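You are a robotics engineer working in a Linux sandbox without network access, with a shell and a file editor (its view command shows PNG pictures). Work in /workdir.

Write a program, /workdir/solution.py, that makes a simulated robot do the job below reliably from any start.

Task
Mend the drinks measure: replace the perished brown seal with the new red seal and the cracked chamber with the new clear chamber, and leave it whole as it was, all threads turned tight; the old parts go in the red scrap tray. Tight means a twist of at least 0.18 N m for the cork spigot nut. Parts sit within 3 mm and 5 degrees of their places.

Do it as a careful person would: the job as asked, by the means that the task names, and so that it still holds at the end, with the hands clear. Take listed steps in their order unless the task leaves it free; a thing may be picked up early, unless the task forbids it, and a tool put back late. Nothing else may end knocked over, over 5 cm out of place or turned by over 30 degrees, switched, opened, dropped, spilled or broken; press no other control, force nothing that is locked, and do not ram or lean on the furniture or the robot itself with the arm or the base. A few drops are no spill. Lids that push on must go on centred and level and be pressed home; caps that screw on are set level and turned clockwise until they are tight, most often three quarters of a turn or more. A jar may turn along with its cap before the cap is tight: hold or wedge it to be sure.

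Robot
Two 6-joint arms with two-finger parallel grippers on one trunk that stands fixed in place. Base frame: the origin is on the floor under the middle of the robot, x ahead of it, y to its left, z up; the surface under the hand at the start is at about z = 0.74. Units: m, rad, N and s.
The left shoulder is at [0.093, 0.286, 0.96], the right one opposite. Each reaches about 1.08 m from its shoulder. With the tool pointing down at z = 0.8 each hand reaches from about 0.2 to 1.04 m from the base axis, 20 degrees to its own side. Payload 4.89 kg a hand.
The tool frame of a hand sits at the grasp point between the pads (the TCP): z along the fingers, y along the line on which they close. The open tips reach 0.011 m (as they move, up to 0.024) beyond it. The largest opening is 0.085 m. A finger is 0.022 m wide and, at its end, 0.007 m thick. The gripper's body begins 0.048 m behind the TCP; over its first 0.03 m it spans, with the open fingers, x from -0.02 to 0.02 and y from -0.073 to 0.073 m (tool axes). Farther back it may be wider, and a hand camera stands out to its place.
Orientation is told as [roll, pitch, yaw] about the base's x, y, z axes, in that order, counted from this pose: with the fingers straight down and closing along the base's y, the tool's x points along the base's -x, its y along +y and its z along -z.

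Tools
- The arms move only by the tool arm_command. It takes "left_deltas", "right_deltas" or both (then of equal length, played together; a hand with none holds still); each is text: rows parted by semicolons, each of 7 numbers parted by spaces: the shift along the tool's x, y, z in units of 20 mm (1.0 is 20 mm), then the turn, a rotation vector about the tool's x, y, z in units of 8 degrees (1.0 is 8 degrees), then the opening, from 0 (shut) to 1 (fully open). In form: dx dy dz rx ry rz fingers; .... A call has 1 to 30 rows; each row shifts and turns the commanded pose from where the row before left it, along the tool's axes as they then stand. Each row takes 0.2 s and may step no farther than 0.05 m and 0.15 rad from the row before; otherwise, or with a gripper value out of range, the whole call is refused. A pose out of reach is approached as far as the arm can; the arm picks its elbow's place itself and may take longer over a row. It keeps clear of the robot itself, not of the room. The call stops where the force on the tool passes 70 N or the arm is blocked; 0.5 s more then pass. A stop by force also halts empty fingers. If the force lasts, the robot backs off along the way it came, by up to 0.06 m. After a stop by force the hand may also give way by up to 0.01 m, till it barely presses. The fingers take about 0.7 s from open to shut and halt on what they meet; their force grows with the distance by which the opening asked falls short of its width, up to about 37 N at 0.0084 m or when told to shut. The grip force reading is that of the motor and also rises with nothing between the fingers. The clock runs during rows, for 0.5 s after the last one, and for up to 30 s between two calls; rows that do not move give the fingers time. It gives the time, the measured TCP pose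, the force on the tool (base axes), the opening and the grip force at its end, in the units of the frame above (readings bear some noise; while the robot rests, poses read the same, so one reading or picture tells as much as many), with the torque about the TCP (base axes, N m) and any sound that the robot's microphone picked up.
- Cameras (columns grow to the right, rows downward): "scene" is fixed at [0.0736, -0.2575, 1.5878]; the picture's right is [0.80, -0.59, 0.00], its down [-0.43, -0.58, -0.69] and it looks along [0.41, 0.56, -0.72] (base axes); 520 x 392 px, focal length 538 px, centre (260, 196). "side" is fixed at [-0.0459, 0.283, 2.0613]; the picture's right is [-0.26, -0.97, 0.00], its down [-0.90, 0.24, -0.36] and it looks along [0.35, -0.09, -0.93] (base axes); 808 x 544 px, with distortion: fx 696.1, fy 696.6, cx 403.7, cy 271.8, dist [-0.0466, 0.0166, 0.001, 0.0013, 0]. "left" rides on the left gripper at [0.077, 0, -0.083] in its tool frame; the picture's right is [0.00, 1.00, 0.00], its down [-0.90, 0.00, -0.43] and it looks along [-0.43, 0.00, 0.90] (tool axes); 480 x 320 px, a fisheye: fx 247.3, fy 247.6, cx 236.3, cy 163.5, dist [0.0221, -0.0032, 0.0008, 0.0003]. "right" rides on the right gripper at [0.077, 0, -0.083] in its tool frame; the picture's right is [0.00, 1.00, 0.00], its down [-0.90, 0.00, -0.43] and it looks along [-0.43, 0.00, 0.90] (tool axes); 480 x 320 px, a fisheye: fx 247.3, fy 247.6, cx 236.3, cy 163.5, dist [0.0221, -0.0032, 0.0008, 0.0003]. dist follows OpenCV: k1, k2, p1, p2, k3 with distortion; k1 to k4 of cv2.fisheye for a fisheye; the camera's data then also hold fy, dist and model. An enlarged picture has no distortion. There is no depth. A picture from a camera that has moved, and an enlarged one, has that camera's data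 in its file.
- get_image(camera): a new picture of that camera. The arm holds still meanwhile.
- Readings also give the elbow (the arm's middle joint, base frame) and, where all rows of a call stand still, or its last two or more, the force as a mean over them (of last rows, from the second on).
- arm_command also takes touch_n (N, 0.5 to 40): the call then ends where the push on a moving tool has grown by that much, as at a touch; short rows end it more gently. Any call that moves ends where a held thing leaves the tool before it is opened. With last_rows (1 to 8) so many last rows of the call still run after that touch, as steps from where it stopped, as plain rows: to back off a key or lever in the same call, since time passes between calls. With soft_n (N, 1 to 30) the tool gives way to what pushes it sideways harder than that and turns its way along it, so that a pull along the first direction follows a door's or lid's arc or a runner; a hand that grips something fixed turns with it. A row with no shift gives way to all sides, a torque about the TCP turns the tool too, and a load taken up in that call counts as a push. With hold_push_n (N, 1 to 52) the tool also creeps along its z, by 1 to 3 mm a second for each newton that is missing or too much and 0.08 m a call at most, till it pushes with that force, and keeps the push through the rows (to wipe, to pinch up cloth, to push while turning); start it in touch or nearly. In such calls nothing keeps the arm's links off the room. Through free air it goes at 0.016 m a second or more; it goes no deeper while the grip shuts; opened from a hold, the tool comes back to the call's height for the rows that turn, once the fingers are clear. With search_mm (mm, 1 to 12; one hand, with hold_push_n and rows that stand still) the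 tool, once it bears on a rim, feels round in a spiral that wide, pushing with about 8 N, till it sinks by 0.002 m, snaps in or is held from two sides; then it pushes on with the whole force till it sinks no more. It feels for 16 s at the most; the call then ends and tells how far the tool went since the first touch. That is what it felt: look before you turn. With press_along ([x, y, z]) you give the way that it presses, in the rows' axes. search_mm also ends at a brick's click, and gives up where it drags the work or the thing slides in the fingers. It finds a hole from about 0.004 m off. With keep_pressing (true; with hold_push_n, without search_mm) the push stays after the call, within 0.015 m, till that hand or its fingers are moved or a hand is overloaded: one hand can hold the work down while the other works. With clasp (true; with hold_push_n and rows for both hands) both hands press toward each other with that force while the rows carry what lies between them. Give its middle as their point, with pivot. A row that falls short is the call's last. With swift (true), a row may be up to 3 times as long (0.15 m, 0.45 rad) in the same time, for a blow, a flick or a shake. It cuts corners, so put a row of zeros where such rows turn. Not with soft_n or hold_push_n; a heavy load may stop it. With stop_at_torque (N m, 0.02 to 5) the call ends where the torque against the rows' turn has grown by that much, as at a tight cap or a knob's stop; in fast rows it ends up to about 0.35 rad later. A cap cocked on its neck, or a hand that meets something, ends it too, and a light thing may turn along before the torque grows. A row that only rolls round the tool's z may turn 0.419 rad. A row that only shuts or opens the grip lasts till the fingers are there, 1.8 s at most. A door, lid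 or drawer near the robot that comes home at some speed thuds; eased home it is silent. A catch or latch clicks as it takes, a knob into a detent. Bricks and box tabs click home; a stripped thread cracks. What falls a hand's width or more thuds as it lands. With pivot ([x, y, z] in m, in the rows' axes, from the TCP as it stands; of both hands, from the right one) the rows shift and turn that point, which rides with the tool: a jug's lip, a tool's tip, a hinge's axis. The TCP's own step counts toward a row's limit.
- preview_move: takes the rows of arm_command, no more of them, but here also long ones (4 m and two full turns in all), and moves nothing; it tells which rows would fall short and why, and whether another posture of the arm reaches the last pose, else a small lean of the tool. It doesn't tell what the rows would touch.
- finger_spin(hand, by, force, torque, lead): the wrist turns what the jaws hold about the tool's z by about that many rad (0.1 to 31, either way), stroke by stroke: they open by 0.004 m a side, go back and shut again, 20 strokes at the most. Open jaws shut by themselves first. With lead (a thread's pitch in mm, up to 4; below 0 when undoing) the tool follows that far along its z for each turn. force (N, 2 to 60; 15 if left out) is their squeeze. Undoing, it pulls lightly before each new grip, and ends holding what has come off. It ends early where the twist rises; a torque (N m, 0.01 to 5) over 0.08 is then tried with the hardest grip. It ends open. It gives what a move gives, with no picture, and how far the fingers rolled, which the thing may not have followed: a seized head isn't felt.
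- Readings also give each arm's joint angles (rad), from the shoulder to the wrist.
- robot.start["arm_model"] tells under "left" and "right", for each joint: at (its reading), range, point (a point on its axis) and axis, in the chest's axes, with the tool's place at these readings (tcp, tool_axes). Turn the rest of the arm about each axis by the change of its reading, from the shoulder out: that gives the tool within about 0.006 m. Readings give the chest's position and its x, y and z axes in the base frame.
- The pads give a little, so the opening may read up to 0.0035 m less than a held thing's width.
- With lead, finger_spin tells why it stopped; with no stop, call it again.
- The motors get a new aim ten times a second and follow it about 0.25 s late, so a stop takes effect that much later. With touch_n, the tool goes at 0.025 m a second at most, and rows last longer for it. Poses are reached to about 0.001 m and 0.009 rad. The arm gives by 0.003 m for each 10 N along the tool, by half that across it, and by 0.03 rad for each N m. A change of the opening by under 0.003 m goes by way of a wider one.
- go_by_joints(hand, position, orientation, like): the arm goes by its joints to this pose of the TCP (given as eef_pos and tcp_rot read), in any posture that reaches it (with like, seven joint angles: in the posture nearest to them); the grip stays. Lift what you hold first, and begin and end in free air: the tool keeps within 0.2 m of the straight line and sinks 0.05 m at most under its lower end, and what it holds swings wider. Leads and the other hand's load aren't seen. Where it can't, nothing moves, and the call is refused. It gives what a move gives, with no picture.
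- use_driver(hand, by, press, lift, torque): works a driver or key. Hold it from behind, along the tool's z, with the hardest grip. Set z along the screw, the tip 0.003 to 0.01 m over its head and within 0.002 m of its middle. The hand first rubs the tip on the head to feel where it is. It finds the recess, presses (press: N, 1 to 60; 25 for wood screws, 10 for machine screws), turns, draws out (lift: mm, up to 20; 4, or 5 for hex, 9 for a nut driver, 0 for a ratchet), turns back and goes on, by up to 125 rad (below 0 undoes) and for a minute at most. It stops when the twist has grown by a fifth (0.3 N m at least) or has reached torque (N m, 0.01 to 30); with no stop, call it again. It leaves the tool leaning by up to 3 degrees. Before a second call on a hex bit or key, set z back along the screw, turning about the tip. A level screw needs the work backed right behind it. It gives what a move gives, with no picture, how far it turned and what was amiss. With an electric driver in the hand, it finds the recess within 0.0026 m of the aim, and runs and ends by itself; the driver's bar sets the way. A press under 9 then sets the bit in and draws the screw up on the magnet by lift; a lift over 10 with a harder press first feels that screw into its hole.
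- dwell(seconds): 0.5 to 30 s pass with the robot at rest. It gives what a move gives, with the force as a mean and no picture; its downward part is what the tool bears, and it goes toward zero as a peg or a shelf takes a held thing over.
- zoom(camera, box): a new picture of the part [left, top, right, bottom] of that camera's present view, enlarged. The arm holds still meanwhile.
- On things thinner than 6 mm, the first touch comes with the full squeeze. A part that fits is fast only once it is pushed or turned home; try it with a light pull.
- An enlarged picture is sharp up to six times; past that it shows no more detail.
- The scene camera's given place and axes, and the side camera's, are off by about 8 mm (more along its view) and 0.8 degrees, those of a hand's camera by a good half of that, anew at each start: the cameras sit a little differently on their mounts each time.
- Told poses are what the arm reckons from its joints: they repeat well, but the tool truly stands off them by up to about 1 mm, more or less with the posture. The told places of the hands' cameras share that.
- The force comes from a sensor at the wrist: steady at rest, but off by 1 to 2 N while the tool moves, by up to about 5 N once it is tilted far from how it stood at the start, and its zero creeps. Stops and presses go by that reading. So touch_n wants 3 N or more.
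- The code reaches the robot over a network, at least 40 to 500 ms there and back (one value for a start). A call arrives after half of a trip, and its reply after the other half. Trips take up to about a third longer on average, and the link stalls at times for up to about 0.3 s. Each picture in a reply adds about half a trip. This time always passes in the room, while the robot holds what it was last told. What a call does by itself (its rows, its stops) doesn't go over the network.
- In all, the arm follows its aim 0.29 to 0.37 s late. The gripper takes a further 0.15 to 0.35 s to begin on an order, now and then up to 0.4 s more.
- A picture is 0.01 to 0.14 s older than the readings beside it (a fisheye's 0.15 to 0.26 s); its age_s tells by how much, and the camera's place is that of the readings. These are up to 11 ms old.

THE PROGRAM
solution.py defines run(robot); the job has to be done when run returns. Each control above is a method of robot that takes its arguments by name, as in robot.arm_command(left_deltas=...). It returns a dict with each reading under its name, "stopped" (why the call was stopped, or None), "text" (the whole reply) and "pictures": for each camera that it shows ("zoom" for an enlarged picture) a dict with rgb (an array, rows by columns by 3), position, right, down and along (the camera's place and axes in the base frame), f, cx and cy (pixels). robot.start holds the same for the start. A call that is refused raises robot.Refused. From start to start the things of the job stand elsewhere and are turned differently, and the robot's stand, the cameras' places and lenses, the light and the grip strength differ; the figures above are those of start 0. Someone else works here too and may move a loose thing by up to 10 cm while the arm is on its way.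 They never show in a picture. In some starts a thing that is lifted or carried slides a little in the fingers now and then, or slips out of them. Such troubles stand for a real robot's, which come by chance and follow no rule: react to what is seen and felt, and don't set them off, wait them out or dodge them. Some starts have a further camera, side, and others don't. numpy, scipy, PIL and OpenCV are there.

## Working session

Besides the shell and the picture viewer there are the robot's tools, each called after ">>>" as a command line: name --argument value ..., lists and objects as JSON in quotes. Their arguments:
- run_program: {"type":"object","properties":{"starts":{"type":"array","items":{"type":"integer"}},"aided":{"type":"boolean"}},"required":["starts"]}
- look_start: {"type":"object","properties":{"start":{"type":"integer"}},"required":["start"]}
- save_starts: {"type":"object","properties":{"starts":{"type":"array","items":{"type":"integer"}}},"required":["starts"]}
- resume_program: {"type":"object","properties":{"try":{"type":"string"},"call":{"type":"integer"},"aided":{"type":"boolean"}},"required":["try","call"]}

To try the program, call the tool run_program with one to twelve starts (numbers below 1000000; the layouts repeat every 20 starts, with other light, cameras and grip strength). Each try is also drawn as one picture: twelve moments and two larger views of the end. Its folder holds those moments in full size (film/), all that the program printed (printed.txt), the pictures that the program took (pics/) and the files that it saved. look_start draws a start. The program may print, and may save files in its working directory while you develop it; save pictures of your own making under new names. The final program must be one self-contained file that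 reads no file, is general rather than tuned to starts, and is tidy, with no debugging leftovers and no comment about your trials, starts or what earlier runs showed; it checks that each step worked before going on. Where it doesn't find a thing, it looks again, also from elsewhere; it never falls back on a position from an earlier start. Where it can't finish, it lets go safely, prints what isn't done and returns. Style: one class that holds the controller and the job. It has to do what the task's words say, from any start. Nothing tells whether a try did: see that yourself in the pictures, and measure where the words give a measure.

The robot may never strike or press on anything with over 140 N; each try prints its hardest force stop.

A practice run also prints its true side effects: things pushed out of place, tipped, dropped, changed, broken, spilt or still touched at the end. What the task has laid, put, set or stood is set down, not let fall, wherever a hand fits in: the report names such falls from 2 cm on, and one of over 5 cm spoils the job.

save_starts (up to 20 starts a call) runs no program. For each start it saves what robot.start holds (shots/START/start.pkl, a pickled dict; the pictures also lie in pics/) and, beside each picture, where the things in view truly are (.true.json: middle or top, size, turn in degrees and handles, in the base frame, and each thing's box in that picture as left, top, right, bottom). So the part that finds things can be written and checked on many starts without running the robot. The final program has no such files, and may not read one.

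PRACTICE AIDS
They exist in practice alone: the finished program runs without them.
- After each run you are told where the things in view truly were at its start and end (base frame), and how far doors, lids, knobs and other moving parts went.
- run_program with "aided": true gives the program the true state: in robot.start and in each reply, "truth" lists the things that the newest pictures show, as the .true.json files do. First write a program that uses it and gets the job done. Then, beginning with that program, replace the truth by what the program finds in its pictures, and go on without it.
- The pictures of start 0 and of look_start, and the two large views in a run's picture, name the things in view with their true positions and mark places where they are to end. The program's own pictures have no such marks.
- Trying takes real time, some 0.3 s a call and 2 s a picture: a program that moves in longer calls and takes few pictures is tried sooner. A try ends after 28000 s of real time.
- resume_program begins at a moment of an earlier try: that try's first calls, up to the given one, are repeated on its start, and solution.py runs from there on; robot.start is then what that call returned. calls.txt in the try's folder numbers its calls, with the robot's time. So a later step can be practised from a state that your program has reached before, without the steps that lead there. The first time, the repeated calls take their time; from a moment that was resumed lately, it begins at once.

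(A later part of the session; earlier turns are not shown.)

View /workdir/dev/t.jpg

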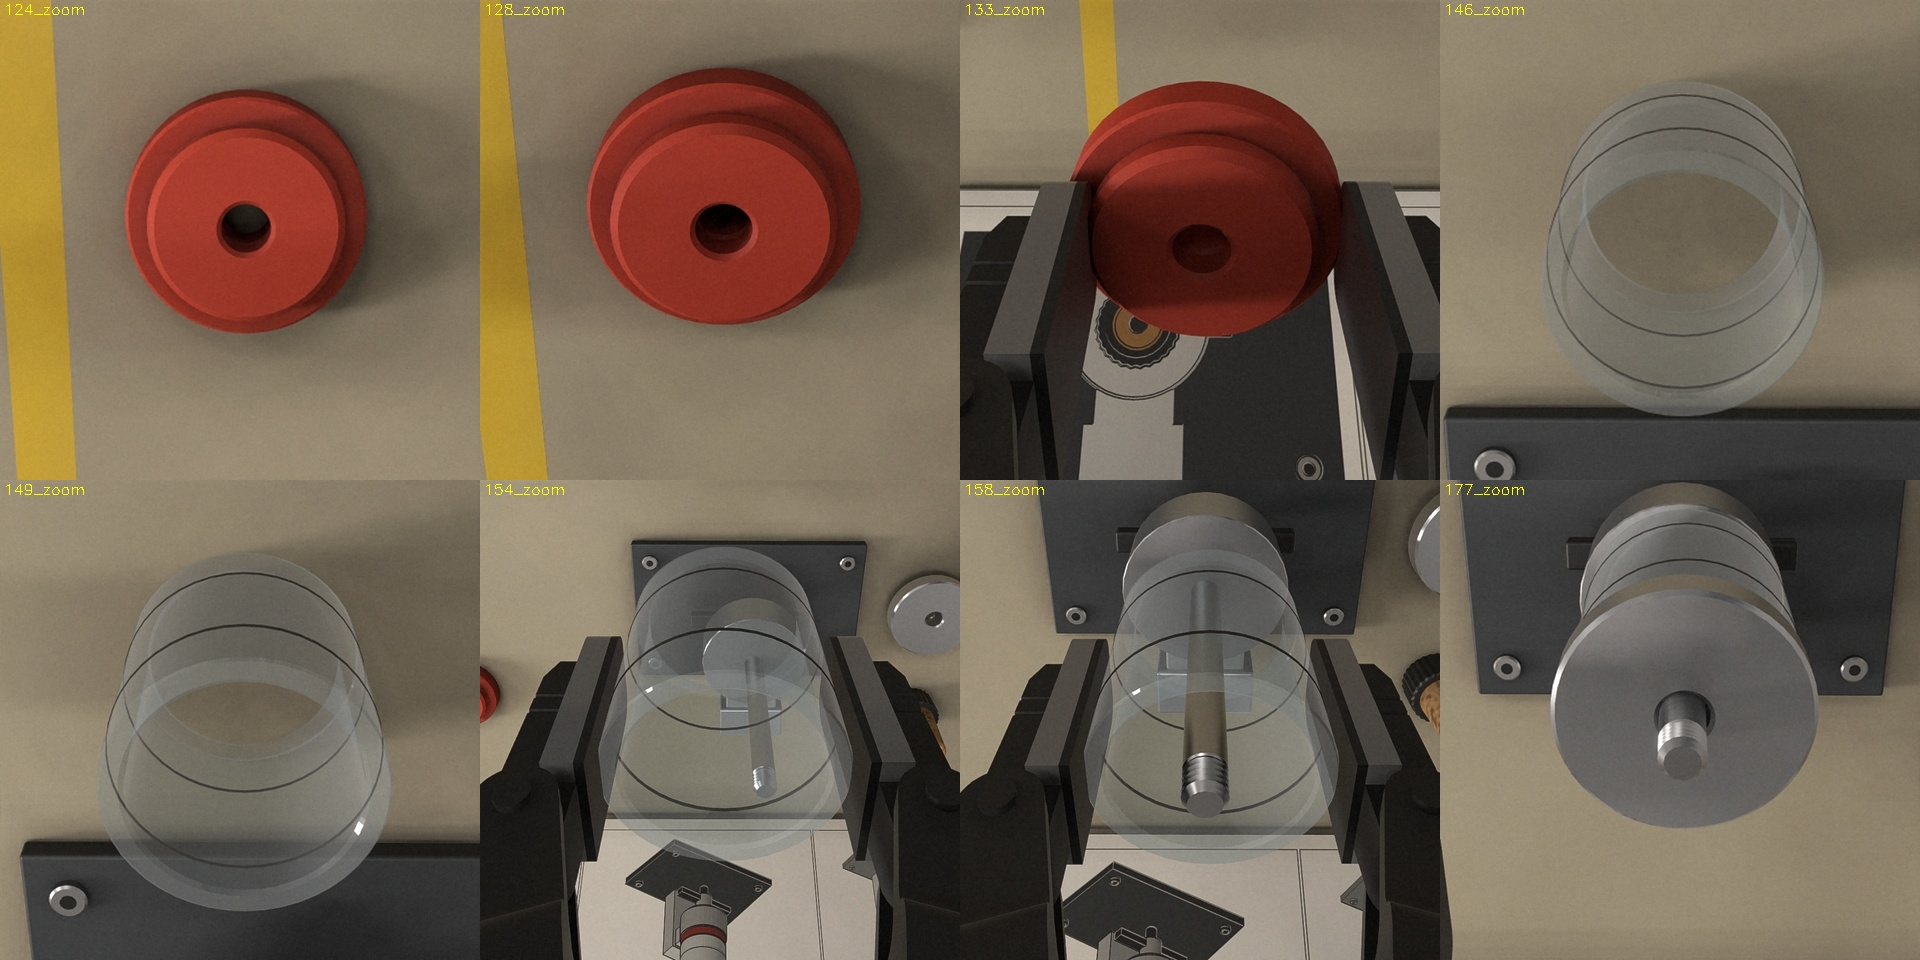

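```bash
cd /workdir; cat > dev/aided1.py <<'E'
import numpy as np, pickle
from scipy.spatial.transform import Rotation as Rot
R0=np.diag([-1.,1,-1])
def ori(yaw=0,pitch=0): return Rot.from_euler('z',yaw).as_matrix()@Rot.from_euler('y',pitch).as_matrix()@R0
NAMES=dict(nut='cork spigot nut',top='chrome chamber top',oc='cracked chamber',os='perished brown seal',ns='new red seal',nc='new clear chamber',tray='red scrap tray')
class Slip(Exception): pass
class A:
    def __init__(s,robot):
        s.robot=robot; s.r=dict(robot.start); s.op=1.; s.T={}; s.held=None; s.off=None
        s.aim=s.pose(); s.note(s.r,'start'); s.hist=[]
    def pose(s,h='left'):
        return np.array(s.r[h+'_eef_pos']),Rot.from_euler('xyz',s.r[h+'_tcp_rot']).as_matrix()@R0
    def note(s,r,tag):
        s.r.update(r); p,R=s.pose()
        for t in r.get('truth',[]):
            for k,n in NAMES.items():
                if t['name']==n and 'centre' in t:
                    c=np.array(t['centre'])
                    if k==s.held:
                        off=R.T@(c-p)
                        if s.off is not None and (np.linalg.norm(off-s.off[0])>0.0016 or abs(t['tilt']-s.off[1])>1):
                            print(f"  SLIDE {k} t={s.r['time']} {tag} hand={p} off {np.round(s.off[0],4)}->{np.round(off,4)} tilt {s.off[1]}->{t['tilt']} gap={s.r['left_finger_gap']} c={c}"); s.off=None
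                        if s.off is None: s.off=(off,t['tilt'])
                    elif k in s.T and np.linalg.norm(c-s.T[k]['centre'])>0.004:
                        print(f"  MOVED {k} t={s.r['time']} {tag} {s.T[k]['centre']}->{t['centre']} yaw {s.T[k]['yaw']}->{t['yaw']} tilt {t['tilt']} hand {s.lastp}->{p}")
                    s.T[k]=t
        s.lastp=p
    def send(s,rows,tag,**kw):
        txt=';'.join(' '.join(f'{v:.5f}' for v in [*(np.array(d)/0.02),*(np.array(w)/np.radians(8)),o]) for d,w,o in rows)
        r=s.robot.arm_command(left_deltas=txt,**kw); s.note(r,tag)
        if r['stopped'] and 'as was asked' not in r['stopped'] and 'amount asked' not in r['stopped']: print('  STOP',tag,s.r['time'],r['stopped'],s.r['left_eef_pos'])
        if r['stopped'] and 'left the tool' in r['stopped']:
            s.aim=s.pose(); raise Slip()
        return r['stopped']
    def go(s,p,R=None,step=0.04,op=None,tag='go',**kw):
        if op is not None: s.op=op
        p0,Ra=s.aim; R=Ra if R is None else R; p=np.array(p,float)
        rv=Rot.from_matrix(Ra.T@R).as_rotvec()
        n=int(max(1,np.ceil(np.linalg.norm(p-p0)/step),np.ceil(np.linalg.norm(rv)/0.14)))
        rows=[((Ra@Rot.from_rotvec(rv*i/n).as_matrix()).T@(p-p0)/n,rv/n,s.op) for i in range(n)]
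        for i in range(0,n,30):
            st=s.send(rows[i:i+30],tag,**kw)
            if st: break
        m,Rm=s.pose()
        if st and "row's line" in st:
            u=(p-p0)/np.linalg.norm(p-p0); s.aim=(p0+u*np.dot(m-p0,u),Ra)
        elif st: s.aim=(m,Rm)
        else:
            g=0.3 if np.linalg.norm(s.r['left_wrist_force'])<2.5 and np.linalg.norm(p-p0)>0.015 else 0
            s.aim=(p+g*(m-p),R@Rot.from_rotvec(0.7*g*Rot.from_matrix(R.T@Rm).as_rotvec()).as_matrix())
        return st
    def grip(s,op): s.op=op; s.send([((0,0,0),(0,0,0),op)],'grip')
    def roll(s,ang,lead=0,**kw):
        n=int(np.ceil(abs(ang)/0.41))
        st=s.send([((0,0,ang/n/2/np.pi*lead),(0,0,ang/n),s.op)]*n,'roll',**kw)
        p,R=s.aim; s.aim=s.pose() if st else (p+R[:,2]*ang/2/np.pi*lead,R@Rot.from_rotvec([0,0,ang]).as_matrix())
        return st
    def q6(s): return s.r['left_joint angles'][6]
    def c(s,k): return np.array(s.T[k]['centre'])
    def up(s,z=0.94): s.go([*s.aim[0][:2],z],step=0.03,tag='up')
    def yaw_for(s,xy):
        d=s.M-xy; a=np.arctan2(-d[1],-d[0])
        if np.linalg.norm(d)<0.14 and abs(a)<0.9: return a-np.sign(a)*0.9
        if np.linalg.norm(d)<0.1 and abs(abs(a)-np.pi/2)<0.6: return a-np.sign(a)*0.9
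        return 0
    def pick(s,k,dz,yaw=None):
        for i in range(4):
            c=s.c(k); R=ori(s.yaw_for(c[:2]) if yaw is None else yaw)
            s.go([*c[:2],0.94],R,op=0.8,tag='over'); s.robot.get_image(camera='left')
            if np.linalg.norm(s.c(k)-c)>0.003: continue
            for h in ([0.12,0.08,0.04] if c[2]<0.78 else []):
                s.go([*c[:2],c[2]+dz+h],R,tag='hover')
            if np.linalg.norm(s.c(k)-c)>0.003: s.up(); continue
            s.go([*c[:2],c[2]+dz],R,step=0.015,tag='down')
            if np.linalg.norm(s.c(k)-c)>0.003: s.up(); continue
            s.held=k; s.off=None; s.grip(0); print('pick',k,s.r['time'],s.r['left_finger_gap'],s.r['left_grasp_force'],s.T[k]['tilt']); s.up(); return
    def put(s,xy,zc,yaw=0,gap=0.64,pre=0.008):
        R=ori(yaw); s.go([*xy,0.94],R,tag='carry')
        off=s.c(s.held)-s.pose()[0]; p=np.array([*xy,zc])-off
        s.go(p+[0,0,pre],R,step=0.03,tag='lower'); s.go(p-[0,0,0.004],R,step=0.003,touch_n=4,tag='touch')
        k=s.held; print('put',k,s.r['time'],np.round(s.c(k)-[*xy,zc],4),s.T[k]['tilt'],s.r['left_wrist_force']); s.grip(gap); s.held=None; s.up()
    def free_spot(s,extra):
        best=None
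        for x in np.arange(0.3,s.M[0]+0.04,0.01):
            for y in np.arange(-0.0,0.5,0.01):
                p=np.array([x,y]); ok=np.linalg.norm(p-s.M)>0.105 and np.linalg.norm(p-s.c('tray')[:2])>0.14 and all(np.linalg.norm(p-q[:2])>0.08 for q in [s.c('ns'),s.c('nc')]+extra)
                d=np.linalg.norm(p-s.M)
                if ok and (best is None or d<best[0]): best=(d,p)
        return best[1]
    def job(s):
        s.robot.arm_command(right_deltas=';'.join(['0 -2.2 0 0 0 0 1']*7))
        s.M=s.c('nut')[:2]; M=s.M
        s.go([*M,0.98],ori(),op=0.5); s.note(s.robot.get_image(camera='side'),'pic')
        s.roll(s.q6()+2.8); s.go([*M,0.91],step=0.02); s.go([*M,0.888],step=0.002,touch_n=3); print('touch',s.r['left_eef_pos'],s.r['left_finger_gap'])
        s.go(s.aim[0]+[0,0,0.0025]); s.held='nut'
        for i in range(9):
            s.grip(0); s.roll(-5.6,0.00125); f0=s.r['left_wrist_force']; s.go(s.aim[0]+[0,0,0.002]); f=s.r['left_wrist_force']
            print('undo',f0,f,s.T['nut']['foot_top_z'],s.r['left_eef_pos'])
            if f[2]>-2.5 and i>2: break
            s.go(s.aim[0]-[0,0,0.002]); s.grip(0.45); s.roll(5.6)
        s.up(); s.roll(s.q6())
        p1=s.free_spot([]); s.put(p1,0.7605,s.yaw_for(p1),0.5)
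        s.pick('top',0.021,0); p2=s.free_spot([p1]); s.put(p2,0.7475,s.yaw_for(p2))
        for k,dz,zc,sg in (('oc',0.017,0.768,1),('os',0.018,0.751,-1)):
            s.pick(k,dz,0)
            for i in range(2):
                a=np.radians(s.T['tray']['yaw']+90); a=(a+np.pi/2)%np.pi-np.pi/2
                xy=s.c('tray')[:2]+sg*0.03*np.array([np.cos(a),np.sin(a)])
                s.go([*xy,0.94],ori(a),tag='carry')
            s.put(xy,zc,a,0.62)
        s.pick('ns',0.0175); s.put(M,0.813,pre=0.08)
        s.pick('nc',0.017); s.put(M,0.838,pre=0.012)
        s.pick('top',0.021); s.put(M,0.8635,pre=0.028)
        s.pick('nut',0.004); s.go([*M,0.94],ori(),tag='carry'); s.roll(s.q6()-2.8)
        off=s.c('nut')-s.pose()[0]; p=np.array([*M,0.898])-off
        s.go(p+[0,0,0.006],step=0.015); s.go(p-[0,0,0.003],step=0.002,touch_n=3); print('nut on',s.T['nut'],s.r['left_wrist_force'])
        for i in range(9):
            st=s.roll(5.6,0.00125,stop_at_torque=0.1); print('do',s.r['left_wrist_force'],s.r['left_torque'],s.T['nut']['foot_top_z'],s.T['nut']['yaw'],st)
            if st: break
            s.grip(0.45); s.roll(-5.6); s.grip(0)
        for i in range(12):
            if s.q6()<-2.9: s.grip(0.45); s.roll(-2); s.grip(0)
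            s.roll(0.05); print('tight',s.r['left_torque'],s.T['nut']['yaw'],s.r['left_tcp_rot'][2],s.r['text'].split('\n')[-1][:80])
            if abs(s.r['left_torque'][2])>0.3: break
        s.grip(0.6); s.held=None; s.up(1.0)
def run(robot):
    a=A(robot)
    try: a.job()
    except Slip:
        k=a.held; a.held=None
        for i in range(3):
            a.note(robot.dwell(seconds=2),'dwell'); print('after slip',k,a.T[k])
E
cp dev/aided1.py solution.py
```

```text
(no output)
```

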